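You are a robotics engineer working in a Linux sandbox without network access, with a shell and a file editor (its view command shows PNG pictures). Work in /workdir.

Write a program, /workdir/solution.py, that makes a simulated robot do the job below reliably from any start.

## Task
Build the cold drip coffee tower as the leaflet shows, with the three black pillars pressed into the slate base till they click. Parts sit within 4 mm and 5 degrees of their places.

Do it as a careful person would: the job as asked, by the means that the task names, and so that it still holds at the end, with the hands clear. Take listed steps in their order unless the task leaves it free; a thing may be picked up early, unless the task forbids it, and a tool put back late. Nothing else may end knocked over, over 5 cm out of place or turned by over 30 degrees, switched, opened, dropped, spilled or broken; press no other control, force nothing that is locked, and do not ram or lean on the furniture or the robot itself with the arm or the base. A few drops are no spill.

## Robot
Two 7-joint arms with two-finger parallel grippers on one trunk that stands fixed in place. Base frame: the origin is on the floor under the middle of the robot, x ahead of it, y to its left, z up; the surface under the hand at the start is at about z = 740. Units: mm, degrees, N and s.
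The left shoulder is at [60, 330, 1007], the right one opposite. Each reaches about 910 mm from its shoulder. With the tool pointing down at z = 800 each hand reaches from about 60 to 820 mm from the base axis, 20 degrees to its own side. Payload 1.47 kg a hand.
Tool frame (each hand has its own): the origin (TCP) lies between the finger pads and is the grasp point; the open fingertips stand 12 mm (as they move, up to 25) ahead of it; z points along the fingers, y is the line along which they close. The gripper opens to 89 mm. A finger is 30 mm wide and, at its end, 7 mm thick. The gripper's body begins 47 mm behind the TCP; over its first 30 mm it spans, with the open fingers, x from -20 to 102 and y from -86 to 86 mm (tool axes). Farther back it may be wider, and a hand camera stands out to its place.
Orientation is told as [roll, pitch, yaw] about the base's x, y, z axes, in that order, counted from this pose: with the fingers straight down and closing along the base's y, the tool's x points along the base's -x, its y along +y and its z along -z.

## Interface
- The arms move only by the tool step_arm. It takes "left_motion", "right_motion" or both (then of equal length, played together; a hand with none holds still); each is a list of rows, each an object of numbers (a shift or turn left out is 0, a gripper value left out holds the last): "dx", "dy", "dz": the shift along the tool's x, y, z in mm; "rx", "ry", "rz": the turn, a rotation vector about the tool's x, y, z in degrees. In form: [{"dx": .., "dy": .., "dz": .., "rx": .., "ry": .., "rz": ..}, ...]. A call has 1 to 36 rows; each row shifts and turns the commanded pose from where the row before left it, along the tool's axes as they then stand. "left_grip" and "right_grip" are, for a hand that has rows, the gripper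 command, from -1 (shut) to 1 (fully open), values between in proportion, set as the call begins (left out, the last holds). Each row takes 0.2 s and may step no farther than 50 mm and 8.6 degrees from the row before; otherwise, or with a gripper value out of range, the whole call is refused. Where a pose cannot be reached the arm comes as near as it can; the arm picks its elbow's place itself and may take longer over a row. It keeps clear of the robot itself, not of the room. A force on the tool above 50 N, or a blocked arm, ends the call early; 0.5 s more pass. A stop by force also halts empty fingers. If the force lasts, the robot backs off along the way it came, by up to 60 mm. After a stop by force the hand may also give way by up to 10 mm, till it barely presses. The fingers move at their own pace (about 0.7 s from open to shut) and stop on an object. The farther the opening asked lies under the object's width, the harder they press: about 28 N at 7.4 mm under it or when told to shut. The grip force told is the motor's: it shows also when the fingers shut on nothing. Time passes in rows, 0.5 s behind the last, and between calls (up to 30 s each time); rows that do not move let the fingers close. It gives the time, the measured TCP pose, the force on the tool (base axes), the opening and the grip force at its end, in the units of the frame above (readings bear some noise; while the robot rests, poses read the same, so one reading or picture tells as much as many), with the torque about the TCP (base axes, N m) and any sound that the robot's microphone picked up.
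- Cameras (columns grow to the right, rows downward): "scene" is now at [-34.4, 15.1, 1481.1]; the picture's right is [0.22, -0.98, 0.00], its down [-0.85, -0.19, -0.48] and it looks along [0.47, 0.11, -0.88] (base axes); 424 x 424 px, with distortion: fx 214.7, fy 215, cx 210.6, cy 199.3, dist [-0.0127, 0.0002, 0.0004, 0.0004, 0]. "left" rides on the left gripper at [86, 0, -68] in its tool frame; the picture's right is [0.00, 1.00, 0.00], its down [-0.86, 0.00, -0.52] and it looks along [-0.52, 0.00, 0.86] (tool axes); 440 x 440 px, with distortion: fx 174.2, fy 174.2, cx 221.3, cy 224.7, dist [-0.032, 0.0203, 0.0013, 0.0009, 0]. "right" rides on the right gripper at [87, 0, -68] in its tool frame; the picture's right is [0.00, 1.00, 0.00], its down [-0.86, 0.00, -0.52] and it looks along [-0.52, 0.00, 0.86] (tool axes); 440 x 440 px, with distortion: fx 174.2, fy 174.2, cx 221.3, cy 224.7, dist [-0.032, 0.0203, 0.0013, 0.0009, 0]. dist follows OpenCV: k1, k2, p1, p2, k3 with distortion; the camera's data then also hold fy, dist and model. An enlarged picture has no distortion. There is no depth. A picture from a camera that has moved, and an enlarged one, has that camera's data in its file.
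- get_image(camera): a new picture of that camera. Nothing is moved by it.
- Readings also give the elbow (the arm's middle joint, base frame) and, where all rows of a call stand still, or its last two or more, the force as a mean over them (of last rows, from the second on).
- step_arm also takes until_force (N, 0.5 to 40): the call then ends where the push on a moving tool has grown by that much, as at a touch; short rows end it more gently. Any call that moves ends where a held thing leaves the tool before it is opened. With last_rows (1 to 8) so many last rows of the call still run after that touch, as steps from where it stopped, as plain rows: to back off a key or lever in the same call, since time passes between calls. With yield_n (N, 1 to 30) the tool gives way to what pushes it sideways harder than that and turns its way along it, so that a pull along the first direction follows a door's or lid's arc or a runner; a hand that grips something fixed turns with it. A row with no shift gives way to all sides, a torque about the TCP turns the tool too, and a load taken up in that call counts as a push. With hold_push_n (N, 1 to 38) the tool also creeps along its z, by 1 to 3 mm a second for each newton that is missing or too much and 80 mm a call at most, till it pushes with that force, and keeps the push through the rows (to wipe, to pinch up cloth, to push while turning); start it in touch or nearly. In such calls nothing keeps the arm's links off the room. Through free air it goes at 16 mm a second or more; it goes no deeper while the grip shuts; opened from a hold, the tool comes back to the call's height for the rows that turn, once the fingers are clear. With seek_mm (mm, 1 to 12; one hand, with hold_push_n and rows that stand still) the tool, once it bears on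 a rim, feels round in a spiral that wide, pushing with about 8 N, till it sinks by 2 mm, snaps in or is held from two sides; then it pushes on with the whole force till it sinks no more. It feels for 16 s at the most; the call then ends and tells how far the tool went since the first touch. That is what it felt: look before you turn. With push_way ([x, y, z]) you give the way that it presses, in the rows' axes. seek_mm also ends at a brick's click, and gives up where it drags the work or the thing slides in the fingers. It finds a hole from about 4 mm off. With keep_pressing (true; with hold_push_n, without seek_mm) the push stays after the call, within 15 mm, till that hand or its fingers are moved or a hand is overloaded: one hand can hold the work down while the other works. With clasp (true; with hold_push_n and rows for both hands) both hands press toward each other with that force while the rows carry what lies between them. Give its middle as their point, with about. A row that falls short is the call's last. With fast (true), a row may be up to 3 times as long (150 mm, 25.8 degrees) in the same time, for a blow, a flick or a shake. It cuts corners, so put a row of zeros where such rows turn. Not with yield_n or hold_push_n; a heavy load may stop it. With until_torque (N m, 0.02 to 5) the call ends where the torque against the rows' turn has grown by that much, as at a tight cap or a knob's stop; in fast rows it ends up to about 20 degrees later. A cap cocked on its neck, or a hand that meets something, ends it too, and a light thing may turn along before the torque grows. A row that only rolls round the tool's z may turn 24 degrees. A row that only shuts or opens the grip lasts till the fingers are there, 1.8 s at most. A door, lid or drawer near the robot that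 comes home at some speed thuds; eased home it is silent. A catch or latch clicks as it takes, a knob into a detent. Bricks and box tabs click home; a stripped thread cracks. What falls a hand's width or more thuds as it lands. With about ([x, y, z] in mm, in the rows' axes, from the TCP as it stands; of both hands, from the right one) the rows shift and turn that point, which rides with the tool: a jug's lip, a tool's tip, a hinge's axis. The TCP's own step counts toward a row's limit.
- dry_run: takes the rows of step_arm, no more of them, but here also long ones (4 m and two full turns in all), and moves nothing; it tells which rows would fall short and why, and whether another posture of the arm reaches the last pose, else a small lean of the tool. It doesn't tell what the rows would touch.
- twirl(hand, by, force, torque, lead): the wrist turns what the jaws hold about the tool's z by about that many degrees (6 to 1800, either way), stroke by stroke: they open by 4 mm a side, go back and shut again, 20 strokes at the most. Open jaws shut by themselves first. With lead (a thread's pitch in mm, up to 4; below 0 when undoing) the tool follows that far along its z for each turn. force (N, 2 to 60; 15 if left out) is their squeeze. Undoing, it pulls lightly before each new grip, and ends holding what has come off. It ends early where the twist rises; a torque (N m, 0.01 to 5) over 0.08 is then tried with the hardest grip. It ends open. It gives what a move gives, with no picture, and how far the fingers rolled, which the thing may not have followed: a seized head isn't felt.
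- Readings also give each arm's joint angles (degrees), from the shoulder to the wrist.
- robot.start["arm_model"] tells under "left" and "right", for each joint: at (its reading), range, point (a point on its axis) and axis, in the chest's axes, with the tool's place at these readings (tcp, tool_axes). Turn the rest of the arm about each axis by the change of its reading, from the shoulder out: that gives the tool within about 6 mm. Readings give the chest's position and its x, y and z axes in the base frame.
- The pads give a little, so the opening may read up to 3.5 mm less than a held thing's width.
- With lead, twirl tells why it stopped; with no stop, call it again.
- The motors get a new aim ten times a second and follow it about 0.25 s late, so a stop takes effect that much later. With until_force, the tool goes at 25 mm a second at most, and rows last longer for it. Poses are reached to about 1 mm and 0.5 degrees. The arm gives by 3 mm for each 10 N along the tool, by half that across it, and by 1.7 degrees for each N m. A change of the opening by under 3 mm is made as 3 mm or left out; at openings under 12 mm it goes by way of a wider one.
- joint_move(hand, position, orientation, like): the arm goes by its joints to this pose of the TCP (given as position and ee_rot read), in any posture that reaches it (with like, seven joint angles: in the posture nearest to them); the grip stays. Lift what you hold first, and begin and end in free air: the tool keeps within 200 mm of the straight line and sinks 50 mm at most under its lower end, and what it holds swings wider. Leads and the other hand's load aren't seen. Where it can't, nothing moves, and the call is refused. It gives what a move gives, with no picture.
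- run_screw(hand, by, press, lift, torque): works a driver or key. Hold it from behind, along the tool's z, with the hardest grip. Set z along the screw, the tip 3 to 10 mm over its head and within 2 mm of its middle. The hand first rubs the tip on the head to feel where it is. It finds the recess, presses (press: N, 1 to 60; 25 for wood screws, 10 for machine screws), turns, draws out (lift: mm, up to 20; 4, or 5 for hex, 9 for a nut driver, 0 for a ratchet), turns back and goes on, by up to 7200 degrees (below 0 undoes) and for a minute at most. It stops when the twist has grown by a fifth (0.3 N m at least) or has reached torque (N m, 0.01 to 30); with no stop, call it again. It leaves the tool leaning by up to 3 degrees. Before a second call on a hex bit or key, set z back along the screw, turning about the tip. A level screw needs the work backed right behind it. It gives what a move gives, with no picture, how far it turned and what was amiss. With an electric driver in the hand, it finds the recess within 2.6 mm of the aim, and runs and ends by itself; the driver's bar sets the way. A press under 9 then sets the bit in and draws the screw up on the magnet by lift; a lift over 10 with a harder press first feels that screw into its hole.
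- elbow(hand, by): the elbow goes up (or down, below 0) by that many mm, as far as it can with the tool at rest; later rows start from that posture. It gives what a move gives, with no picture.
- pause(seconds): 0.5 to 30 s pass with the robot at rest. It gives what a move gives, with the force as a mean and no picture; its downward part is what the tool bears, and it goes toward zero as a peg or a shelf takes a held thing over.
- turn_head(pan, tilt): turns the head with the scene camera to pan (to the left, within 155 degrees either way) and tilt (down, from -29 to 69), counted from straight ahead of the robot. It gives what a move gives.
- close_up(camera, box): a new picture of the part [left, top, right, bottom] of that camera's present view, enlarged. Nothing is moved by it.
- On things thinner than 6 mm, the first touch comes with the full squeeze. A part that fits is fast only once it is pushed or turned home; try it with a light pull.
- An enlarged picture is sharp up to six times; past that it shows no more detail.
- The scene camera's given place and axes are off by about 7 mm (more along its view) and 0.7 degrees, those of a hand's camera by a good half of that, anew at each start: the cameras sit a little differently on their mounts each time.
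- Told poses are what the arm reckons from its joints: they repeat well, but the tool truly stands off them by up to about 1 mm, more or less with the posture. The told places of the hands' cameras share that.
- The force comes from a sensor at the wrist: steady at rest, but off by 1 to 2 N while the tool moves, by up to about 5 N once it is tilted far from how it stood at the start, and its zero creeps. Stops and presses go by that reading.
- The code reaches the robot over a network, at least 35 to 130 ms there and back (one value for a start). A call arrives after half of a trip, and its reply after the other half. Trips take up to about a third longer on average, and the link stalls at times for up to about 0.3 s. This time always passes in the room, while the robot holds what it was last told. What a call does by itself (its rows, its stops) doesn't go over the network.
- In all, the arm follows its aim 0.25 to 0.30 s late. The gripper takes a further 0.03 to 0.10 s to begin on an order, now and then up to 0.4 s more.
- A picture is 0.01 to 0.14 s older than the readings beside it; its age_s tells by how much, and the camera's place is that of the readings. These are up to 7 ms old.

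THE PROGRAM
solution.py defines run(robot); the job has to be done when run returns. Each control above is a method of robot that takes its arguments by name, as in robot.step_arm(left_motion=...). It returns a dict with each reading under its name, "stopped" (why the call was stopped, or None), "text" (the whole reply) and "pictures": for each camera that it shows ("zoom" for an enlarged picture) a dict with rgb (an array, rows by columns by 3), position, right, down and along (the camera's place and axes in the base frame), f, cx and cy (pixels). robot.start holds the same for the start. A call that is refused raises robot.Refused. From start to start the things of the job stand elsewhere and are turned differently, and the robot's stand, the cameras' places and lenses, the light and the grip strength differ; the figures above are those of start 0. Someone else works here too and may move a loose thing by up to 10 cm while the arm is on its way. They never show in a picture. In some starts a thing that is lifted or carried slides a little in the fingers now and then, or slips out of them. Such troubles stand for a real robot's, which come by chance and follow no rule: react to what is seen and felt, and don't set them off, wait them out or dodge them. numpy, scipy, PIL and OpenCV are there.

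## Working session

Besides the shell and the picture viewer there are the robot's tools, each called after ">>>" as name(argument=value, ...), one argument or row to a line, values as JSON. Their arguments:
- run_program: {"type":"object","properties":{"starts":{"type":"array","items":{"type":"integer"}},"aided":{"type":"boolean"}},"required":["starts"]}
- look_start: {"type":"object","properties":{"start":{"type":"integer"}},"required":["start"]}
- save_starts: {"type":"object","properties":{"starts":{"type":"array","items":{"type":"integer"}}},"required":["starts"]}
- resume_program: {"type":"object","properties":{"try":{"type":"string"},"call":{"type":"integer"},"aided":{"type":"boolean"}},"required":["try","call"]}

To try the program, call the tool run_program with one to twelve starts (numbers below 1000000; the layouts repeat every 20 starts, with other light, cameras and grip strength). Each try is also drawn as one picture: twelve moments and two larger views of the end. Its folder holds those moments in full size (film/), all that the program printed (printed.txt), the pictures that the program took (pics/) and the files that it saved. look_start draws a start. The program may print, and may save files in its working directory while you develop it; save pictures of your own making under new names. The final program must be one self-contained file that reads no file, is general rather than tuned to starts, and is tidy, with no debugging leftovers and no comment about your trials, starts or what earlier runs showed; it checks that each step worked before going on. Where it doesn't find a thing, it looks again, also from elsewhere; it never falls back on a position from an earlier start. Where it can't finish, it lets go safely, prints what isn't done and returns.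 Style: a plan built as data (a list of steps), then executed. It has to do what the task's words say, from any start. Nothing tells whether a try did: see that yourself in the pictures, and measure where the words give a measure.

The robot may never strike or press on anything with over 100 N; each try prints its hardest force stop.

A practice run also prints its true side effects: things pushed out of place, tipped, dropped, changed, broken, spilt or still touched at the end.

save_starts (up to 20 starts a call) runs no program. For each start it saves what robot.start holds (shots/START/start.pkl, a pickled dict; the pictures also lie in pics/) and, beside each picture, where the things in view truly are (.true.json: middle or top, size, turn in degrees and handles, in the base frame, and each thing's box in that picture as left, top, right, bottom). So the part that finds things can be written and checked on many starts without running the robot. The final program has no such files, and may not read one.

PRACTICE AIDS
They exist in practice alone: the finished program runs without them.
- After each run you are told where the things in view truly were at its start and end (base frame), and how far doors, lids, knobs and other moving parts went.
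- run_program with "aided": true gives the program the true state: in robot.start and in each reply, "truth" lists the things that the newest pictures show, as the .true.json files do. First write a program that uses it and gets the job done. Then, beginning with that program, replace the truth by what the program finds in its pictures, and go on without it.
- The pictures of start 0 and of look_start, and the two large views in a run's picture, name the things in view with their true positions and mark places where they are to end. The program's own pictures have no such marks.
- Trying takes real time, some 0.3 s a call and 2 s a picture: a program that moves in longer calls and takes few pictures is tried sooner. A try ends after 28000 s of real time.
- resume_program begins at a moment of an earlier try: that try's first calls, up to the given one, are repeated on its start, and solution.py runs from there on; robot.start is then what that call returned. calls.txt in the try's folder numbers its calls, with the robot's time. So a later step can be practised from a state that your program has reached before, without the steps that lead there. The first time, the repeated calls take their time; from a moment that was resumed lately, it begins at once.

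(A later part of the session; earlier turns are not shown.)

```bash
cd /workdir && sed -n 120,620p solution.py
```

```text
    high: float
    radius: float
    colour: str = ""
    straight: tuple = (0.0, 0.0)
    centre: tuple = (0.0, 0.0)
    bevel: float = 0.0

    def shifted(self, x, y, z):
        return replace(self, low=self.low + z, high=self.high + z, centre=(self.centre[0] + x, self.centre[1] + y))

    def side_distance(self, points):
        """How far the points lie outside of the outline, seen from above."""
        over = np.abs(points[..., :2] - self.centre) - self.straight
        return length(np.maximum(over, 0)) + np.minimum(over.max(-1), 0) - self.radius

    def outline(self, z, density, inset=0.0):
        """Evenly spaced points all round at a height, with the outline's direction at each."""
        angles = np.linspace(0, 2 * np.pi, 1441)
        outward = np.stack([np.cos(angles + 1e-6), np.sin(angles + 1e-6)], 1)
        ring = self.centre + np.sign(outward) * self.straight + (self.radius - inset) * outward
        along = np.r_[0, np.cumsum(length(np.diff(ring, axis=0)))]
        count = int(density * np.sqrt(along[-1]))
        at = (np.arange(count) + 0.5) / count * along[-1]
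        points, ahead = (np.stack([np.interp(s, along, ring[:, 0]), np.interp(s, along, ring[:, 1]),
                                   np.full(count, float(z))], 1) for s in (at, at + 0.01))
        return points, unit(ahead - points)

    def hides(self, points, eye):
        """Which of the points it hides from the eye."""
        middle = np.array([*self.centre, (self.low + self.high - self.bevel) / 2])
        half = np.array([*np.add(self.straight, self.radius), (self.high - self.bevel - self.low) / 2]) - 0.2
        start, ray = points - middle, eye - points + 1e-9
        one, other = (-half - start) / ray, (half - start) / ray
        enters = np.maximum(np.minimum(one, other).max(-1), 0)
        leaves = np.minimum(np.maximum(one, other).min(-1), 1)
        nearest = np.clip(-(start * ray)[..., :2].sum(-1) / (ray * ray)[..., :2].sum(-1), enters, leaves)
        return (enters < leaves) & (self.side_distance(points + nearest[..., None] * ray) < -0.15)


def block(x, y, z, colour="", radius=0.0):
    """The solid that spans three ranges."""
    return Solid(*z, radius, colour, ((x[1] - x[0]) / 2 - radius, (y[1] - y[0]) / 2 - radius),
                 (sum(x) / 2, sum(y) / 2))


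def circle(z, radius, centre=(0.0, 0.0)):
    return Solid(z, z, radius, centre=centre)


@dataclass(frozen=True)
class Kind:
    """A kind of thing. `marks` are outlines that show on it besides the edges of its solids. The fingertips go to
    `grip`, where it is `width` thick, opened wider by `room`. It enters its seat with the point at height `foot`,
    lies `packed` over the table in its holder, and may rest tilted by about `wobble`."""
    name: str
    solids: tuple
    marks: tuple = ()
    width: float = 0.0
    grip: tuple = (0.0, 0.0, 0.0)
    room: float = 24.0
    foot: float = 0.0
    packed: float = 8.0
    wobble: float = 1.0
    flank_step: float = 3.0

    @cached_property
    def round(self):
        return not any(any(solid.straight) for solid in self.solids)

    @cached_property
    def height(self):
        return max(solid.high for solid in self.solids)

    @cached_property
    def overlap(self):
        """How much of its height lies between the fingers."""
        return self.height - self.grip[2]

    @cached_property
    def radius(self):
        return max(solid.radius + length(np.abs(solid.centre) + solid.straight) for solid in self.solids)

    @cached_property
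    def skin(self):
        """Points on its surface."""
        return np.vstack([solid.outline(z, 1.8)[0] for solid in self.solids
                          for z in np.linspace(solid.low, solid.high, 2 + int(solid.high - solid.low) // 20)])

    @cached_property
    def edges(self):
        """Points on its edges, with the edge's direction at each."""
        outlines = [(mark, mark.high, 0) for mark in self.marks]
        for solid in self.solids:
            outlines += [(solid, solid.low, 0), (solid, solid.high - solid.bevel, 0)]
            outlines += [(solid, solid.high, solid.bevel)] * (solid.bevel > 0)
        return [np.vstack(each) for each in zip(*(solid.outline(z, 3.5, inset) for solid, z, inset in outlines))]

    @cached_property
    def paint(self):
        """Points on each coloured solid, with their colour."""
        paint = []
        for solid in self.solids:
            slim = self.round and solid.radius <= 12
            for z in np.arange(solid.high - 2, solid.low, -20) if solid.colour in COLOURS else ():
                paint.append((solid.colour, solid.outline(z if slim else solid.high - solid.bevel, 0.6, 2)[0]))
        return paint

    def contours(self, eyes, every):
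        """For each place of an eye: points on the edges and flanks, their directions, and which of them face it."""
        points, directions = (np.tile(each, (len(eyes), 1, 1)) for each in self.edges)
        for solid in self.solids:
            heights = np.arange(solid.low + 1.5, solid.high - solid.bevel - 1, self.flank_step)
            if self.round and len(heights) * self.flank_step > 6:
                aside = np.arccos(np.minimum(solid.radius / length(eyes[:, :2]), 1))
                angles = np.radians(bearing(eyes))[:, None] + aside[:, None] * np.repeat([1, -1], len(heights))
                flanks = np.stack(np.broadcast_arrays(solid.radius * np.cos(angles), solid.radius * np.sin(angles),
                                                      np.tile(heights, 2)), -1)
                points = np.hstack([points, flanks])
                directions = np.hstack([directions, np.broadcast_to([0.0, 0.0, 1.0], flanks.shape)])
        return points[:, ::every], directions[:, ::every], ~self.hides(points[:, ::every], eyes[:, None])

    def hides(self, points, eye):
        hidden = np.zeros(points.shape[:-1], bool)
        for solid in self.solids:
            if solid.colour not in CLEAR:
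                hidden |= solid.hides(points, eye)
        return hidden


# The logarithms of red / green, blue / green and green, and how much each of them may vary.
COLOURS = {
    "bamboo": ((0.16, -0.34, 5.1), (0.09, 0.11, 0.4)),
    "black": ((0.15, -0.30, 2.9), (0.30, 0.40, 0.6)),
    "blue": ((-0.28, 0.14, 4.3), (0.18, 0.20, 0.6)),
    "brass": ((0.36, -0.80, 4.5), (0.18, 0.28, 0.8)),
    "grounds": ((0.28, -0.16, 3.5), (0.14, 0.16, 0.4)),
    "slate": ((-0.03, 0.07, 4.2), (0.09, 0.10, 0.6)),
    "teal": ((-0.20, -0.17, 4.3), (0.25, 0.18, 0.7)),
    "walnut": ((0.38, -0.25, 4.2), (0.12, 0.15, 0.6)),
    "white": ((0.02, -0.03, 5.3), (0.09, 0.10, 0.5)),
}
CLEAR = ("air", "glass", "teal", "blue")
PILLAR_SPOTS = ((-62.0, -22.0), (62.0, -22.0), (0.0, 56.0))

BASE = Kind("slate base",
            (block((-85, 85), (-65, 80), (0, 24), "slate", 4), Solid(24, 30, 34, "brass")),
            (circle(30, 31), block((-30.2, 30.2), (-57.3, -45.2), (24, 24.3)),
             *(circle(24, 5.3, spot) for spot in PILLAR_SPOTS)),
            packed=0, wobble=0.1)
DECK = Kind("walnut deck",
            (block((-77, 77), (-40, 71), (0, 10), "walnut", 10),),
            (circle(10, 20.7), *(circle(10, 5.8, spot) for spot in PILLAR_SPOTS)),
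            width=50, grip=(0, 46, 1), room=16, packed=20, wobble=0.5)
BLACK_PILLAR = Kind("black pillar",
                    (Solid(0, 12, 5, "brass"), Solid(12, 107, 8.9, "black", bevel=0.4),
                     Solid(107, 130, 5, "brass", bevel=2)),
                    width=18, grip=(0, 0, 72), packed=10)
BRASS_PILLAR = Kind("brass pillar",
                    (Solid(0, 85, 9, "brass", bevel=0.5), Solid(85, 99, 5, "brass", bevel=2.2)),
                    width=18, grip=(0, 0, 42))
BEAKER = Kind("glass beaker",
              (Solid(0, 61.5, 29, "glass"), Solid(61.5, 67.5, 29.5, "teal")),
              (circle(4, 27), circle(68, 27), *(circle(z, 29.2) for z in (21, 34, 47))),
              width=58, grip=(0, 0, 44), room=20)
CUP = Kind("grounds cup",
           (Solid(0, 22, 20, "grounds"), Solid(22, 27, 27, "brass"), Solid(27, 67, 24, "glass"),
            Solid(27, 50, 21.4, "grounds")),
           (circle(67, 22),),
           width=48, grip=(0, 0, 44), room=20, packed=24)
SCREEN = Kind("drip screen",
              (Solid(0, 3, 20.5, "white"), Solid(3, 26, 6, "white", bevel=2)),
              width=12, grip=(0, 0, 16), wobble=4)
TANK = Kind("water tank",
            (Solid(0, 14, 5, "brass"), Solid(14, 34, 20, "blue"), Solid(34, 96, 30, "blue")),
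            (circle(37.5, 27.6), circle(96, 28)),
            width=60, grip=(0, 0, 70), room=20, foot=25, packed=12)
LID = Kind("tank lid",
           (Solid(0, 7, 27, "walnut"), Solid(7, 13, 30, "walnut", bevel=2), Solid(13, 31, 8, "brass", bevel=3)),
           width=16, grip=(0, 0, 17), wobble=4)
PILLARS = (BLACK_PILLAR, BRASS_PILLAR)

BOARD = block((-160, 160), (-125, 125), (0, 8), "bamboo", 12)
PEG_BOARD = Kind("bamboo peg board", (BOARD, block((-24, 150), (-118, -50), (8, 46), "bamboo")))
RACK_BOARD = Kind("bamboo rack board", (BOARD,))
HOLDER = Kind("pillar holder", (Solid(0, 13, 11, "air"),))
CLUTTER = Kind("parts not yet made out", (block((-175, 175), (-140, 140), (0, 140), "air"),))
LEAFLET = Kind("leaflet", (block((0, 297), (-210, 210), (-3, 0), "white"),))
LEAFLET_LEAN = turn(y=-62)
LEAFLET_STAND = Kind("leaflet on its stand",
                     tuple(block((15 * n - 12, 300), (-225, 225), (0, 30 * n + 30), "air") for n in range(9)))
TABLE_TOP = Kind("table", (block((0, 2000), (-2000, 2000), (-30, 0)),))
KITS = {RACK_BOARD: (BLACK_PILLAR,) * 3 + (DECK,) * 2,
        PEG_BOARD: (BRASS_PILLAR,) * 3 + (CUP, TANK, LID, SCREEN, BEAKER)}


@dataclass(eq=False)
class Thing:
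    kind: Kind
    pose: np.ndarray

    def point(self, z):
        return apply(self.pose, (0, 0, z))

    @property
    def fallen(self):
        return self.kind.round and tilt(self.pose) > 35

    @property
    def middle(self):
        return self.point(self.kind.height / 2)

    def with_riders(self, riders):
        """Its kind together with the flat ones among the things that it bears."""
        solids, marks = list(self.kind.solids), list(self.kind.marks)
        for rider in riders:
            x, y, z = apply(inverse(self.pose), rider.point(0))
            if not rider.kind.round:
                solids += [solid.shifted(x, y, z) for solid in rider.kind.solids]
                marks += [mark.shifted(x, y, z) for mark in rider.kind.marks]
        return replace(self.kind, solids=tuple(solids), marks=tuple(marks))

    def shadows(self):
        """Upright prisms that cover the thing from above, each with the pose of its frame."""
        for solid in self.kind.solids:
            if any(solid.straight):
                top = apply(self.pose, solid.outline(solid.high, 1)[0])[:, 2].max()
                frame = upright(self.pose)
                yield frame, Solid(0, top - frame[2, 3], solid.radius, "", solid.straight, solid.centre)
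            else:
                a, b = self.point(solid.low), self.point(solid.high)
                top = abs(b - a)[2] / 2 + solid.radius * length(self.pose[:2, 2])
                yield (shift(*(a + b) / 2) @ turn(z=bearing(b - a)),
                       Solid(0, top, solid.radius, "", (length((b - a)[:2]) / 2, 0)))


def gaps(points, things, within):
    """For each prism near the points: how far they are beside it, and how far above it."""
    flat = points.reshape(-1, 3)
    low, high = flat.min(0), flat.max(0)
    for thing in things:
        for frame, solid in thing.shadows():
            if solid.side_distance(apply(inverse(frame), (low + high) / 2)) < length((high - low)[:2]) / 2 + within:
                local = apply(inverse(frame), flat).reshape(points.shape)
                yield solid.side_distance(local), local[..., 2] - solid.high


def clearance(points, things, most=100.0):
    """The least room round each set of points as it comes straight down to where it is."""
    least = np.full(len(points), most)
    for beside, above in gaps(points, things, most):
        least = np.minimum(least, np.maximum(beside, above).min(-1))
    return least


def lift_needed(points, things, margin):
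    """How far each set of points has to rise to pass over the things."""
    lift = np.zeros(len(points))
    for beside, above in gaps(points, things, margin):
        lift = np.maximum(lift, np.where(beside < margin, margin - above, 0).max(-1))
    return lift


# ---------------------------------------------------------------- what the hand is like

def fingertip(opening):
    """How far the fingertips stand ahead of the TCP."""
    return float(np.sqrt(55 ** 2 - max(opening / 2 - 9, 0) ** 2) - 30)


@lru_cache
def hand_blocks(opening):
    tip, inner = fingertip(opening), opening / 2
    finger = [((-15, 15), (inner, inner + 7), (tip - 42, tip)),
              ((-8, 8), (inner, inner + 13), (tip - 45, tip - 9)),
              ((-16, 16), (inner, inner + 24), (tip - 58, tip - 34)),
              ((-16, 16), (inner, inner + 48), (tip - 90, tip - 56))]
    mirrored = [(x, (-y[1], -y[0]), z) for x, y, z in finger]
    body = [((-22, 22), (-48, 48), (-80, -47)), ((-37, 37), (-52, 52), (-150, -75)),
            ((-58, -30), (-20, 20), (-120, -80)), ((-48, 48), (-48, 48), (-200, -140))]
    camera = [((30, 104), (-25, 25), (-110, -52))]
    return tuple(block(*spans) for spans in finger + mirrored + body + camera)


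@lru_cache
def hand_skin(opening):
    """Points on the hand's edges and front faces, in the tool's frame."""
    points = []
    for solid in hand_blocks(opening):
        spacing = 7 if solid.high > -25 else 14
        spans = [(c - s, c + s) for c, s in zip(solid.centre, solid.straight)] + [(solid.low, solid.high)]
        grid = np.array(list(product(*(np.linspace(a, b, 2 + int((b - a) / spacing)) for a, b in spans))))
        on_face = np.isclose(grid[..., None], spans).any(-1)
        points.append(grid[(on_face.sum(1) > 1) | np.isclose(grid[:, 2], solid.high)])
    return np.vstack(points)


def grasp_pose(kind, spin, lean, higher=0.0):
    """The tool's pose in a part's frame. A leaning hand takes the part near its fingers' lower corner."""
    toward_corner = max(0.0, 15 - 4 / np.sin(np.radians(max(abs(lean), 1)))) * np.sign(lean)
    return raised(shift(*kind.grip), higher) @ tool_turn(spin, lean) @ shift(toward_corner, 0, -fingertip(kind.width))


def side_grasp(kind, spin, lean, height, reach):
    """The tool's pose in a round part's frame to hold it from the side. The fingers `reach` past its axis."""
    beyond_axis = min(kind.radius - 2.5, reach) - 15 * abs(np.cos(np.radians(lean)))
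    depth = beyond_axis / abs(np.sin(np.radians(lean))) - fingertip(2 * kind.radius)
    return shift(z=height) @ tool_turn(spin, lean) @ shift(z=depth)


def is_sideways(grasp):
    return tilt(grasp) < 125


def jaw_width(kind, grasp):
    return 2 * kind.radius if is_sideways(grasp) else kind.width


def jaw_opening(kind, grasp):
    return round(jaw_width(kind, grasp) + (14 if is_sideways(grasp) else kind.room))


def room_between_hands(kind, given, grasps):
    """For each grasp, the least room to a hand that holds the part, as the one comes and the other leaves."""
    giver = hand_skin(jaw_opening(kind, given))
    poses = (given, shift(z=-35) @ given, given @ shift(z=-50))
    points = apply(inverse(grasps), np.vstack([apply(pose, giver) for pose in poses]))
    heights = points[..., 2]
    return np.min([np.maximum(solid.side_distance(points), np.maximum(solid.low - heights, heights - solid.high))
                   for solid in hand_blocks(jaw_opening(kind, grasps[0]))], axis=(0, 2))


# ---------------------------------------------------------------- an arm

STILL = {"dz": 0.0}
SLIDE = 14.0


class Arm:
    """One arm: its readings, a model of its joints, and its moves. `aim` is the pose that it was last told,
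    `load` the thing in its hand, `hold` that thing's pose in the tool's frame, `gripped` the opening that goes with it,
    and `source` the tool's pose for putting it back."""

    def __init__(self, robot, side):
        self.robot, self.side = robot, side
        model, chest = robot.start["arm_model"][side], np.array(robot.start["chest position"])
        self.model_joints, self.limits = np.array(model["at"]), np.array(model["range"])
        self.pivots, self.axes = np.array(model["point"]) + chest, unit(np.array(model["axis"]))
        self.model_pose = shift(*(model["tcp"] + chest))
        self.model_pose[:3, :3] = Rotation.from_matrix(np.transpose(model["tool_axes"])).as_matrix()
        self.shoulder = self.pivots[0]
        self.inward = -np.sign(self.shoulder[1])
        self.load = self.hold = self.gripped = self.source = None
        self.clicked = False
        self.read(robot.start)
        self.aim = self.pose
        self.camera = Camera(robot, self)

    def read(self, reply):
        def value(name):
            return np.array(reply[f"{self.side}_{name}"], float)

        self.pose = shift(*value("position"))
        self.pose[:3, :3] = Rotation.from_euler("xyz", value("ee_rot"), degrees=True).as_matrix() @ FINGERS_DOWN[:3, :3]
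        self.joints, self.opening = value("joint angles"), float(value("opening"))
        self.force = value("ft_force")
        self.clicked |= "snap" in reply.get("text", "")
        if self.load:
            self.load.pose = self.pose @ self.hold
        return reply

    def step(self, rows, **options):
        return self.read(self.robot.step_arm(**{f"{self.side}_motion": rows}, **options))

    def forward(self, joints):
        """The tool's poses, and the joints' pivots and axes, for a stack of joint angles."""
        carried = np.tile(np.eye(4), (len(joints), 1, 1))
        pivots, axes = [], []
        for pivot, axis, angles in zip(self.pivots, self.axes, (joints - self.model_joints).T):
            pivots.append(apply(carried, pivot))
            axes.append(carried[:, :3, :3] @ axis)
            carried[:, :3, :3] = carried[:, :3, :3] @ Rotation.from_rotvec(np.outer(angles, axis), True).as_matrix()
            carried[:, :3, 3] = pivots[-1] - carried[:, :3, :3] @ pivot
        return carried @ self.model_pose, np.stack(pivots, 1), np.stack(axes, 1)

    def postures(self, poses):
        """Joint angles with the elbow up for a stack of poses, the joints' pivots, and how awkward each posture is."""
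        joints = np.tile([0.0, 20, 0, 90, 0, 90, 0], (len(poses), 1))
        joints[:, 0] = bearing(poses[:, :3, 3] - self.shoulder) * self.axes[0, 2]
        joints[:, 6] = self.twist(poses) * -np.sign(self.axes[6] @ self.model_pose[:3, 2])
        free = [0, 1, 3, 4, 5, 6]
        for _ in range(25):
            reached, pivots, axes = self.forward(joints)
            error = np.hstack([(poses[:, :3, 3] - reached[:, :3, 3]) / 300,
                               np.radians(rotation_vector(poses @ inverse(reached)))])
            effect = np.concatenate([np.cross(axes, reached[:, None, :3, 3] - pivots) / 300, axes], 2)[:, free]
            change = np.linalg.solve(effect @ effect.swapaxes(1, 2) + 1e-3 * np.eye(6), effect @ error[..., None])
            joints[:, free] += np.clip(np.degrees(change[..., 0]), -15, 15)
        spare = np.minimum(joints - self.limits[:, 0], self.limits[:, 1] - joints).min(1)
        stretch = length(pivots[:, 5] - self.shoulder)
        strain = (np.maximum(stretch - 590, 0) / 20) ** 2 + (np.maximum(40 - spare, 0) / 15) ** 2
        strain += (np.maximum(40 - joints[:, 5], 0) / 12) ** 2 + (joints[:, 4] / 45) ** 2
        strain[(length(error) > 0.003) | (spare < 2) | (stretch > 640) | (poses[:, 0, 3] < 240)] = np.inf
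        return joints, pivots, strain

    def twist(self, poses):
        """How far the camera's side of the hand is turned from pointing away from the shoulder."""
        return wrapped(heading_of(poses) - bearing(poses[..., :3, 3] - self.shoulder))

    def facing_out(self, place, lean):
        return shift(*place) @ tool_turn(bearing(place - self.shoulder), lean)

    def straight_way(self, goal):
        """Poses from the aim to the goal; the hand turns the way round that its last joint allows."""
        start = self.aim
        outward = bearing(np.array([start, goal])[:, :3, 3] - self.shoulder)
        yaw = self.twist(goal) - self.twist(start) + outward[1] - outward[0]
        unturned = shift(*goal[:3, 3]) @ turn(z=-yaw) @ shift(*-goal[:3, 3]) @ goal
        way = []
        for share in np.linspace(0, 1, 2 + int(distance(start, goal) / 15 + abs(yaw) / 6)):
            pose = blend(start, unturned, share)
            pose[:3, :3] = turn(z=yaw * share)[:3, :3] @ pose[:3, :3]
            way.append(pose)
        return np.array(way)

    def rows(self, poses, pace):
        """Rows from the aim through the poses, none longer than the pace."""
        poses = [self.aim, *poses]
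        spans = [max(distance(a, b) / pace, length(rotation_vector(inverse(a) @ b)) / min(pace, 8), 1e-6)
                 for a, b in pairwise(poses)]
        rows_to = np.cumsum([0, *spans])
        places = np.interp(np.linspace(0, rows_to[-1], int(rows_to[-1]) + 2), rows_to, np.arange(len(poses)))
        legs = np.minimum(places.astype(int), len(poses) - 2)
        way = [blend(poses[leg], poses[leg + 1], place - leg) for leg, place in zip(legs, places)]
        steps = [inverse(a) @ b for a, b in pairwise(way)]
        return [dict(zip(("dx", "dy", "dz", "rx", "ry", "rz"), map(float, (*step[:3, 3], *rotation_vector(step)))))
                for step in steps]

    def move(self, *poses, pace=30.0, **options):
        """Goes through the poses, and tells what stopped the move, if anything did."""
        rows = self.rows(poses, pace) + [STILL]
        for part in np.array_split(rows, -(-len(rows) // 36)):
            reply = self.step(list(part), **options)
            stopped = reply["stopped"] or ("out of reach" if "out of reach" in reply["text"] else None)
            if stopped:
                break
        self.aim = self.pose if stopped else poses[-1]
        if self.load and self.opening < self.gripped - 4:
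            raise Failure(f"the {self.load.kind.name} has slipped")
        return stopped

    def go(self, *poses, pace=30.0, **options):
        """A move through free air. After a push the arm's own aim may differ from ours, so a miss is made up for."""
        stopped = self.move(*poses, pace=pace, **options)
        if not stopped and distance(self.pose, poses[-1]) > 2.5:
            self.aim = self.pose
            stopped = self.move(poses[-1], pace=5, **options)
        if distance(self.pose, poses[-1]) > 4:
            self.aim = self.pose
            raise Failure(f"the {self.side} arm did not get through ({stopped or 'it fell short'})")

    def correction(self, wanted, gain=1.0):
        """The aim that makes up for how far the tool stands off the wanted pose."""
        return self.aim @ blend(np.eye(4), inverse(self.pose) @ wanted, gain)

    def settle(self, wanted, point):
        """Brings a point that rides with the tool over its wanted place, as nearly as the arm's coarse steps allow."""
        for _ in range(3):
            error = (apply(wanted, point) - apply(self.pose, point))[:2]
            if length(error) < 0.6:
                return
            self.move(shift(*0.8 * error) @ self.aim, pace=4)

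    @property
    def foot(self):
        """The point with which the load enters its seat, in the tool's frame."""
        return apply(self.hold, (0, 0, self.load.kind.foot))

    def gap(self, pose):
        return self.pose[2, 3] - pose[2, 3]

    def push(self, seated, force):
        """Presses the load down till it clicks or the force is reached, and keeps it upright as the arm bends."""
        line = shift(*(apply(self.pose, self.foot) - apply(seated, self.foot))[:2]) @ seated
        while self.force[2] < force and self.gap(line) > -4 and not self.clicked:
            if self.move(raised(self.correction(raised(line, self.gap(line)), 0.7), -2), pace=6):
                return
        if self.clicked:
            self.move(raised(self.correction(raised(line, self.gap(line)), 0.7), -2.5), pace=6)

    def seek(self):
        """Feels round for a hole under the load."""
        reply = self.step([STILL] * 5, hold_push_n=6, seek_mm=4, push_way=(-self.aim[2, :3]).tolist())
        if not reply["stopped"]:
            self.move(raised(self.aim, 5), pace=3)
        self.aim = self.pose

    def rest(self):
        self.read(self.robot.pause(seconds=1))

    def grip(self, opening):
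        self.step([STILL], **{f"{self.side}_grip": float(np.clip(opening / 44.5 - 1, -1, 1))})
```

```bash
cd /workdir && sed -n 620,1040p solution.py
```

```text
        self.step([STILL], **{f"{self.side}_grip": float(np.clip(opening / 44.5 - 1, -1, 1))})

    def release(self):
        kind, self.load = self.load.kind, None
        self.grip(jaw_opening(kind, self.hold))

    def swing_to(self, pose):
        """Goes by the joints to the elbow-up posture of a pose in free air."""
        turned = Rotation.from_matrix((pose @ FINGERS_DOWN)[:3, :3]).as_euler("xyz", degrees=True)
        self.read(self.robot.joint_move(hand=self.side, position=pose[:3, 3].tolist(), orientation=turned.tolist(),
                                        like=self.postures(pose[None])[0][0].tolist()))
        self.aim = pose

    def load_space(self):
        """Points on the load as it was last seen, and as it would be after sliding down in the fingers."""
        return np.vstack([apply(raised(self.load.pose, -slide), self.load.kind.skin) for slide in (0, SLIDE)])

    def skin(self):
        """Points round the hand and what it holds, in the tool's frame."""
        points = hand_skin(round(self.opening))
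        return np.vstack([points, apply(inverse(self.pose), self.load_space())]) if self.load else points


# ---------------------------------------------------------------- pictures

def camera_pose(picture):
    """The camera's told pose: x to the right of the picture, y down it, z along the view."""
    pose = shift(*picture["position"])
    axes = np.transpose([picture["right"], picture["down"], picture["along"]])
    pose[:3, :3] = Rotation.from_matrix(axes).as_matrix()
    return pose


class Camera:
    """A hand's camera. `error` is how it truly sits against where it is told to be."""

    def __init__(self, robot, arm):
        self.robot, self.arm = robot, arm
        self.lens = robot.start["pictures"][arm.side]
        self.mount = inverse(arm.pose) @ camera_pose(self.lens)
        self.error = np.eye(4)

    def look(self, points):
        """An enlarged picture that holds the points."""
        local = apply(inverse(self.arm.pose @ self.mount @ self.error), points)
        pixels = local[:, :2] / np.maximum(local[:, 2:], 20) * self.lens["f"] + (self.lens["cx"], self.lens["cy"])
        size = len(self.lens["rgb"])
        pixels = np.clip(pixels, 0, size)
        half = float(np.clip(np.ptp(pixels, axis=0).max() / 2 + 8, size / 10, size / 2))
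        u, v = np.clip((pixels.min(0) + pixels.max(0)) / 2, half, size - half).tolist()
        reply = self.robot.close_up(camera=self.arm.side, box=[u - half, v - half, u + half, v + half])
        return View(self, reply["pictures"]["zoom"])

    def look_at(self, *things):
        return self.look(np.vstack([apply(thing.pose, thing.kind.skin) for thing in things]))


class View:
    """A picture with all that is needed to say where a point shows in it. Pixels are complex: column + row * i."""

    def __init__(self, camera, picture):
        self.camera, self.told = camera, camera_pose(picture)
        self.focal, self.centre = picture["f"], complex(picture["cx"], picture["cy"])
        self.rgb = np.asarray(picture["rgb"], np.float32)
        self.hand = Thing(Kind("hand", hand_blocks(round(camera.arm.opening))[:-1]), self.told @ inverse(camera.mount))
        self.edges = self.find_edges()
        self.maps, self.unexplained = {}, np.ones(self.edges.shape, np.float32)

    @property
    def pose(self):
        return self.told @ self.camera.error

    def project(self, points):
        local = apply(inverse(self.pose), points)
        return (local[..., 0] + 1j * local[..., 1]) / np.maximum(local[..., 2], 1) * self.focal + self.centre

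    def find_edges(self):
        """On the crest of each edge, the square of its normal; it fades where the edge is soft or faint."""
        smooth = cv2.GaussianBlur(self.rgb, (0, 0), 1.0)
        slopes = cv2.Sobel(smooth, cv2.CV_32F, 1, 0) + 1j * cv2.Sobel(smooth, cv2.CV_32F, 0, 1)
        squares = (slopes ** 2).sum(2)
        strength, normals = np.sqrt(np.abs(squares)), np.exp(0.5j * np.angle(squares))
        rows, columns = np.indices(strength.shape)
        beside = [map_coordinates(strength, [rows + way * normals.imag, columns + way * normals.real], order=1)
                  for way in (-1, 1, -2.5, 2.5)]
        sharpness = np.maximum(strength - np.minimum(*beside[2:]), 0) * (strength >= np.maximum(*beside[:2]))
        grain = 3 * np.percentile(strength, 35) + 1
        return (normals ** 2 * sharpness ** 2 / (sharpness ** 2 + grain ** 2)).astype(np.complex64)

    def leave_out(self, things):
        """Blanks the small solid things that are known, so that they are not taken for another."""
        for thing in things:
            for solid in thing.kind.solids if thing.kind.round else ():
                ends = (solid.low - 1.5, solid.high + 1.5)
                rims = apply(thing.pose, np.vstack([solid.outline(z, 2, inset=-1.5)[0] for z in ends]))
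                if solid.colour not in CLEAR and self.in_sight(rims, []).any():
                    pixels = self.project(rims).round()
                    cv2.fillConvexPoly(self.unexplained, cv2.convexHull(np.int32(np.c_[pixels.real, pixels.imag])), 0)
        self.edges, self.maps = self.edges * self.unexplained, {}

    def pixels_for(self, millimetres, poses):
        return round(millimetres * self.focal / length(poses[:, :3, 3] - self.pose[:3, 3]).mean())

    def edge_match(self, pixels, normals, spread):
        """From -1 to 1: whether there is an edge with that normal within about `spread` pixels."""
        if spread not in self.maps:
            real, imaginary = (cv2.GaussianBlur(part, (0, 0), spread) for part in (self.edges.real, self.edges.imag))
            self.maps[spread] = (real + 1j * imaginary) * 2.5 * spread
        found = map_coordinates(self.maps[spread], [pixels.imag, pixels.real], order=1)
        return np.clip((found / normals ** 2).real, -1, 1)

    def colour_match(self, pixels, colour, spread):
        """From 0 to 1: whether the colour shows within `spread` pixels."""
        if (colour, spread) not in self.maps:
            red, green, blue = np.log(cv2.GaussianBlur(self.rgb, (0, 0), 0.8) + 4).transpose(2, 0, 1)
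            usual, variation = COLOURS[colour]
            likeness = np.exp(-length((np.dstack([red - green, blue - green, green]) - usual) / variation) ** 2 / 2)
            self.maps[colour, spread] = cv2.dilate(likeness * self.unexplained, np.ones((2 * spread + 1,) * 2))
        return map_coordinates(self.maps[colour, spread], [pixels.imag, pixels.real], order=0)

    def contours(self, kind, poses, every=1):
        """Where a kind's contours would show for each pose: points, pixels, normals, and which face the camera."""
        points, directions, facing = kind.contours(apply(inverse(poses), self.pose[:3, 3]), every)
        points, ahead = apply(poses, points), apply(poses, points + 0.1 * directions)
        pixels = self.project(points)
        return points, pixels, 1j * np.exp(1j * np.angle(self.project(ahead) - pixels)), facing

    def in_sight(self, points, others):
        """Which points lie in the picture, and not behind the hand or the other things."""
        pixels = self.project(points)
        free = (np.minimum(pixels.real, pixels.imag) > 3) & (np.maximum(pixels.real, pixels.imag) < len(self.rgb) - 4)
        for other in [self.hand, *others]:
            back = inverse(other.pose)
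            free &= ~other.kind.hides(apply(back, points), apply(back, self.pose[:3, 3]))
        return free


# ---------------------------------------------------------------- finding a shape in pictures

@dataclass
class Match:
    """A pose, the share of its contours in sight that the pictures bear out, how many points are in sight,
    and how well the colours agree."""
    pose: np.ndarray
    share: float
    seen: int
    colour: float


@dataclass
class Search:
    """Looks for a kind near guessed poses. `slack` holds a guess's likely errors: three shifts and three turns,
    along and about the axes of `pivot`. That is a pose in the thing's own frame, by default level at its middle."""
    kind: Kind
    views: list
    slack: tuple
    others: list = ()
    pivot: np.ndarray = None

    def varied(self, guesses, amounts):
        return guesses @ self.pivot @ displacements(amounts * self.slack) @ inverse(self.pivot)

    def colour_scores(self, poses, tolerance):
        scores = []
        for view, (colour, points) in product(self.views, self.kind.paint):
            spread = view.pixels_for(tolerance, poses) + 1
            scores.append(view.colour_match(view.project(apply(poses, points)), colour, spread).mean(1))
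        return np.mean(scores, 0)

    def edge_scores(self, poses, tolerance, masks):
        found, expected, every = 0, 0, 3 if tolerance > 1 else 1
        for view, mask in zip(self.views, masks):
            _, pixels, normals, facing = view.contours(self.kind, poses, every)
            shown = facing & mask[:, ::every]
            matches = view.edge_match(pixels, normals, max(1, view.pixels_for(tolerance, poses)))
            found, expected = found + (matches * shown).sum(1), expected + shown.sum(1)
        return found / (expected + 1)

    def run(self, *guesses):
        """Splits the ranges of error ever finer, following only the likeliest poses, and fits the best one."""
        guesses, self.slack = np.array(guesses), np.array(self.slack, float)
        if self.pivot is None:
            self.pivot = inverse(guesses[0]) @ shift(*apply(guesses[0], (0, 0, self.kind.height / 2)))
        if self.kind.round and tilt(guesses[0]) < 20:
            self.slack[5] = 0
        masks = [view.in_sight(view.contours(self.kind, guesses[:1])[0], self.others) | (len(guesses) > 1)
                 for view in self.views]
        skin = apply(inverse(self.pivot), self.kind.skin)
        levers = [np.radians(length(np.cross(axis, skin)).max()) for axis in np.eye(3)]
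        reach = self.slack * (1, 1, 1, *levers)
        amounts, ranges = np.zeros((len(guesses), 6)), np.full(6, 2.0)
        while True:
            tolerance = (ranges * reach).max()
            if len(amounts) > 150 or tolerance < 0.7:
                poses = self.varied(guesses, amounts)
                scores = 0.3 * self.colour_scores(poses, tolerance) - 0.004 * length(amounts) ** 2
                likely = np.argsort(-scores)[:20000]
                for batch in np.array_split(likely, 1 + len(likely) // 1000):
                    scores[batch] += self.edge_scores(poses[batch], 0.7 * tolerance, masks)
                best = likely[np.argsort(-scores[likely])[:150]]
                guesses, amounts = guesses[best], amounts[best]
            if tolerance < 0.7:
                return self.fit(guesses[0], amounts[0])
            widest = (ranges * reach).argmax()
            ranges[widest] /= 3
            steps = np.outer([-2, 0, 2], np.eye(6)[widest] * ranges)
            guesses, amounts = np.repeat(guesses, 3, 0), (amounts[:, None] + steps).reshape(-1, 6)

    def fit(self, guess, amounts):
        """Draws the contours onto the nearest edges, by weighted least squares."""
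        steps = np.linspace(-2, 2, 33)
        for window in np.geomspace(1.0, 0.3, 6):
            pose = self.varied(guess, amounts[None])
            frame = pose[0] @ self.pivot
            information, pull, matched = np.eye(6), -amounts, []
            for view in self.views:
                points, pixels, normals, facing = view.contours(self.kind, pose)
                shown = facing & view.in_sight(points, self.others)
                points, pixels, normals = points[shown], pixels[shown], normals[shown]
                scale = view.focal / apply(inverse(view.pose), points)[:, 2]
                offsets = np.outer(np.maximum(window * scale, 1.2), steps)
                matches = view.edge_match(pixels[:, None] + offsets * normals[:, None], normals[:, None], 0.8)
                matches = np.maximum(matches, 0) * np.exp(-steps ** 2 / 2)
                misses = offsets[np.arange(len(points)), matches.argmax(1)] / scale
                across = np.stack([((view.project(points + axis) - pixels) / normals).real / scale
                                   for axis in frame[:3, :3].T], 1)
                effects = np.hstack([across, np.radians(np.cross(apply(inverse(frame), points), across))]) * self.slack
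                weighted = effects.T * matches.max(1) ** 2
                information, pull = information + weighted @ effects, pull + weighted @ misses
                matched.extend(matches.max(1))
            amounts = amounts + np.linalg.solve(information, pull)
        pose = self.varied(guess, amounts[None])
        return Match(pose[0], sum(matched) / (len(matched) + 5), len(matched), self.colour_scores(pose, 0)[0])


def grid(centre, spans, step):
    """Poses that cover a rectangle round a pose, in that pose's plane."""
    along, across = (np.arange(-span, span + step, step) for span in spans)
    return centre @ displacements(np.array([(x, y, 0, 0, 0, 0) for x in along for y in across]))


def turned(poses, angles):
    """Each of the poses, turned about its upright axis by each of the angles."""
    return (poses[:, None] @ np.array([turn(z=angle) for angle in angles])).reshape(-1, 4, 4)


# ---------------------------------------------------------------- what is where

SURE = 0.33


class Scene:
    """The things on the table, as far as the pictures have told. `tower` holds the parts in place, by their steps."""

    def __init__(self):
        self.table, self.base = Thing(TABLE_TOP, shift(z=TABLE)), None
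        self.boards, self.parts, self.fixtures, self.tower = [], [], [], {}

    def besides(self, *left_out):
        things = [self.table, self.base, *self.boards, *self.parts, *self.fixtures]
        return [thing for thing in things if thing not in left_out]

    def board_of(self, arm):
        return min(self.boards, key=lambda board: arm.inward * board.pose[1, 3])

    def ground(self, points, *left_out):
        """The height of the topmost flat thing at each point."""
        flat = [thing for thing in self.besides(*left_out) if not thing.kind.round and thing not in self.fixtures]
        return TABLE + lift_needed((points * (1, 1, 0) + (0, 0, TABLE))[:, None], flat, 0)

    # -- the first survey

    def find_furniture(self, views):
        """Finds the two boards, the base between them, and the leaflet behind them."""
        def on_table(kind, guesses, aside, askew, needed=SURE):
            match = Search(kind, views, (aside, aside, 1, 0, 0, askew)).run(*guesses)
            if match.share < needed:
                raise Failure(f"the {kind.name} is not to be seen")
            return upright(raised(match.pose, TABLE - match.pose[2, 3]))

        def wood(pose):
            points = grid(raised(pose, 30), (140, 100), 10)[:, :3, 3]
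            return max(view.colour_match(view.project(points), "walnut", 0).mean() for view in views)

        places, plates = grid(shift(560, 0, TABLE), (250, 600), 16), []
        for _ in KITS:
            plates.append(on_table(RACK_BOARD, turned(places, range(0, 180, 6)), 4, 1.5))
            places = places[BOARD.side_distance(apply(inverse(plates[-1]), places[:, :3, 3])) > 240]
        between = shift(*np.mean(plates, 0)[:3, 3])
        base = on_table(BASE, turned(grid(between, (200, 160), 10), range(0, 360, 10)), 2.5, 2.5, needed=0.25)
        behind = turned(grid(shift(280) @ between, (130, 250), 16), range(-30, 31, 3))
        leaflet = on_table(LEAFLET, behind @ LEAFLET_LEAN, 4, 0.8)
        self.base, self.parts = Thing(BASE, base), []
        self.boards = [Thing(kind, pose) for kind, pose in zip((PEG_BOARD, RACK_BOARD), sorted(plates, key=wood))]
        self.fixtures = [Thing(LEAFLET_STAND, leaflet), *(Thing(CLUTTER, pose) for pose in plates)]

    def calibrate(self, views):
        """Works out how a camera sits on its hand, and where the base is, from several views of the base."""
        camera, points = views[0].camera, BASE.solids[0].outline(24, 0.5)[0]

        def misses(change):
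            camera.error, moved = displacements(change.reshape(2, 6))
            placed = apply(guess @ moved, points)
            errors = np.ravel([(view.project(placed) - pixels) / view.focal * distance(view.pose, guess)
                               for view, pixels in shown])
            return np.r_[errors.real, errors.imag, change / (4, 4, 4, 0.5, 0.5, 0.5, 50, 50, 0.5, 0.1, 0.1, 20)]

        for slack, needed in (((8, 8, 4, 0.4, 0.4, 1.5), 2), ((3, 3, 2, 0.4, 0.4, 1), 3)):
            guess = self.base.pose
            matches = [Search(BASE, [view], slack).run(guess) for view in views]
            shown = [(view, view.project(apply(match.pose, points)))
                     for view, match in zip(views, matches) if match.share > 0.55]
            if len(shown) < needed:
                raise Failure("the base is not where it seemed to be")
            camera.error, moved = displacements(least_squares(misses, np.zeros(12), loss="soft_l1").x.reshape(2, 6))
            self.base.pose = guess @ moved

    def find_kit(self, board, views):
        """Finds the parts that come on a board."""
        match = Search(RACK_BOARD, views, (5, 5, 0, 0, 0, 1)).run(board.pose)
        found = []
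        for kind in KITS[board.kind]:
            places = grid(raised(board.pose, kind.packed), *(((230, 195), 6) if kind.round else ((130, 90), 10)))
            guesses = self.vacant(kind, places if kind.round else turned(places, range(0, 360, 10)), found)
            best = self.best_of(kind, views, guesses, 1.5 * kind.wobble, found)
            if best.share < SURE or best.colour < 0.12:
                raise Failure(f"a {kind.name} is not to be seen")
            found.append(Thing(kind, best.pose))
        self.fixtures = [thing for thing in self.fixtures if distance(thing.pose, board.pose) > 1]
        self.fixtures += [Thing(HOLDER, upright(part.pose)) for part in found if part.kind in PILLARS]
        board.pose = match.pose if match.share > SURE else board.pose
        for part in found:
            if part.kind is CUP and apply(inverse(board.pose), part.middle)[1] > 0:
                board.pose = board.pose @ turn(z=180)
        self.parts += found
        for part in found:
            self.bring_to_rest(part)

    # -- searching

    def vacant(self, kind, poses, parts):
        """The poses at which a thing would not stand inside one of the parts."""
        middles = apply(poses, (0, 0, kind.height / 2))
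        free = np.ones(len(poses), bool)
        for part in parts:
            if part.kind.round == kind.round:
                free &= length((middles - part.middle)[:, :2]) > min(kind.radius, part.kind.radius, 50) + 10
        return poses[free]

    def best_of(self, kind, views, guesses, wobble, others):
        """What the views bear out best near a grid of guesses."""
        aside = 1.5 if kind.round else 2.5
        return Search(kind, views, (aside, aside, 1.5 + wobble / 4, wobble, wobble, 3), others).run(*guesses)

    def bring_to_rest(self, thing):
        """A thing that seems all but upright, on the ground or in its holder, is taken to be just so."""
        levels = np.array([TABLE + thing.kind.packed, *self.ground(thing.middle[None], thing)])
        level = levels[(np.abs(levels - thing.pose[2, 3]) + (0, 1.5)).argmin()]
        if tilt(thing.pose) < 2 + thing.kind.wobble / 2 and abs(level - thing.pose[2, 3]) < 4:
            thing.pose = upright(shift(*thing.middle[:2], level) @ turn(z=bearing(thing.pose[:3, 0])))

    def best_lying(self, kind, views, guesses, others):
        """A round thing on its side is found by its flanks; its ends then tell which way round it lies."""
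        rough = self.best_of(replace(kind, flank_step=kind.radius / 11), views, guesses, 7, others).pose
        ways = product((rough, rough @ shift(z=kind.height) @ turn(y=180)), range(-36, 37, 4))
        return Search(kind, views, (1,) * 6, others).run(*(way @ shift(z=along) for way, along in ways))

    def sightings(self, thing, views, centre, span, hints):
        """Where a thing that was moved or has fallen may be, the likeliest first: round a centre, below its last
        place, or in a hinted pose. The base is looked for together with the tower, which hides much of it."""
        def resting(lean, levels):
            leaning = turn(y=lean) @ shift(z=-kind.height / 2)
            places[:, 2, 3] = levels - apply(leaning, kind.skin)[:, 2].min()
            return turned(places, range(0, 360, 12) if lean or not kind.round else (0,)) @ leaning

        riders = list(self.tower.values()) if thing is self.base else []
        kind, others = thing.with_riders(riders) if riders else thing.kind, self.besides(thing, *riders)
        parts = [part for part in self.parts if part in others]
        for view in views:
            view.leave_out(parts)
        places = grid(shift(*centre), (span, span), 6 if kind.round else 10)
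        if thing is self.base:
            return [self.best_of(kind, views, resting(0, TABLE), kind.wobble, others)]
        ground = self.ground(places[:, :3, 3], thing)
        choices = [resting(lean, ground) for lean in ((0, 30, 130) if kind.round else (0,))]
        choices = [self.vacant(kind, guesses, parts) for guesses in (resting(0, TABLE + kind.packed), *choices)]
        choices.append(np.vstack([grid(shift(z=-fall), (12, 12), 6) for fall in range(0, 160, 8)]) @ thing.pose)
        matches = [self.best_of(kind, views, guesses, 7, others) for guesses in (*choices, hints) if len(guesses)]
        matches += [self.best_lying(kind, views, resting(lean, ground), others) for lean in (60, 90) if kind.round]
        return sorted(matches, key=lambda match: -match.share * min(match.seen / 200, 1) - match.colour / 2)

    # -- close looks

    def measure(self, arm, things):
        """Refines the things' poses from a close picture. Returns those that do not show where they should."""
        view, missing = arm.camera.look_at(*things), []
        for thing in things:
            slack = (3, 3, 0.7, thing.kind.wobble, thing.kind.wobble, 1)
            match = Search(thing.kind, [view], slack, self.besides(thing)).run(thing.pose)
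            if match.share > SURE:
                thing.pose = match.pose
            elif match.seen > 25 or len(things) == 1:
                missing.append(thing)
        return missing

    def measure_load(self, arm):
        """Finds how the load sits in the fingers: it may have slid or swung between them."""
        def near(pose, slack=(2.5, 0.8, 1.5, 0.5, 2.5, 0.5)):
            return Search(load.kind, [view], slack, pivot=inverse(pose) @ pads).run(pose)

        load, view = arm.load, arm.camera.look(arm.load_space())
        pads = arm.pose @ shift(z=fingertip(arm.opening) - 12)
        match = near(load.pose)
        slides = np.arange(0, load.kind.overlap, 7)
        others = [near(raised(load.pose, -slide), (3, 0.8, 3, 1.5, 8, 0.5)) for slide in slides]
        other = near(near(max(others, key=lambda other: other.share).pose).pose)
        match, arm.gripped = other if other.share > match.share + 0.04 else match, arm.opening
        if match.share > SURE:
            load.pose, hold = match.pose, inverse(arm.pose) @ match.pose
            arm.source, arm.hold = arm.source @ arm.hold @ inverse(hold), hold
```

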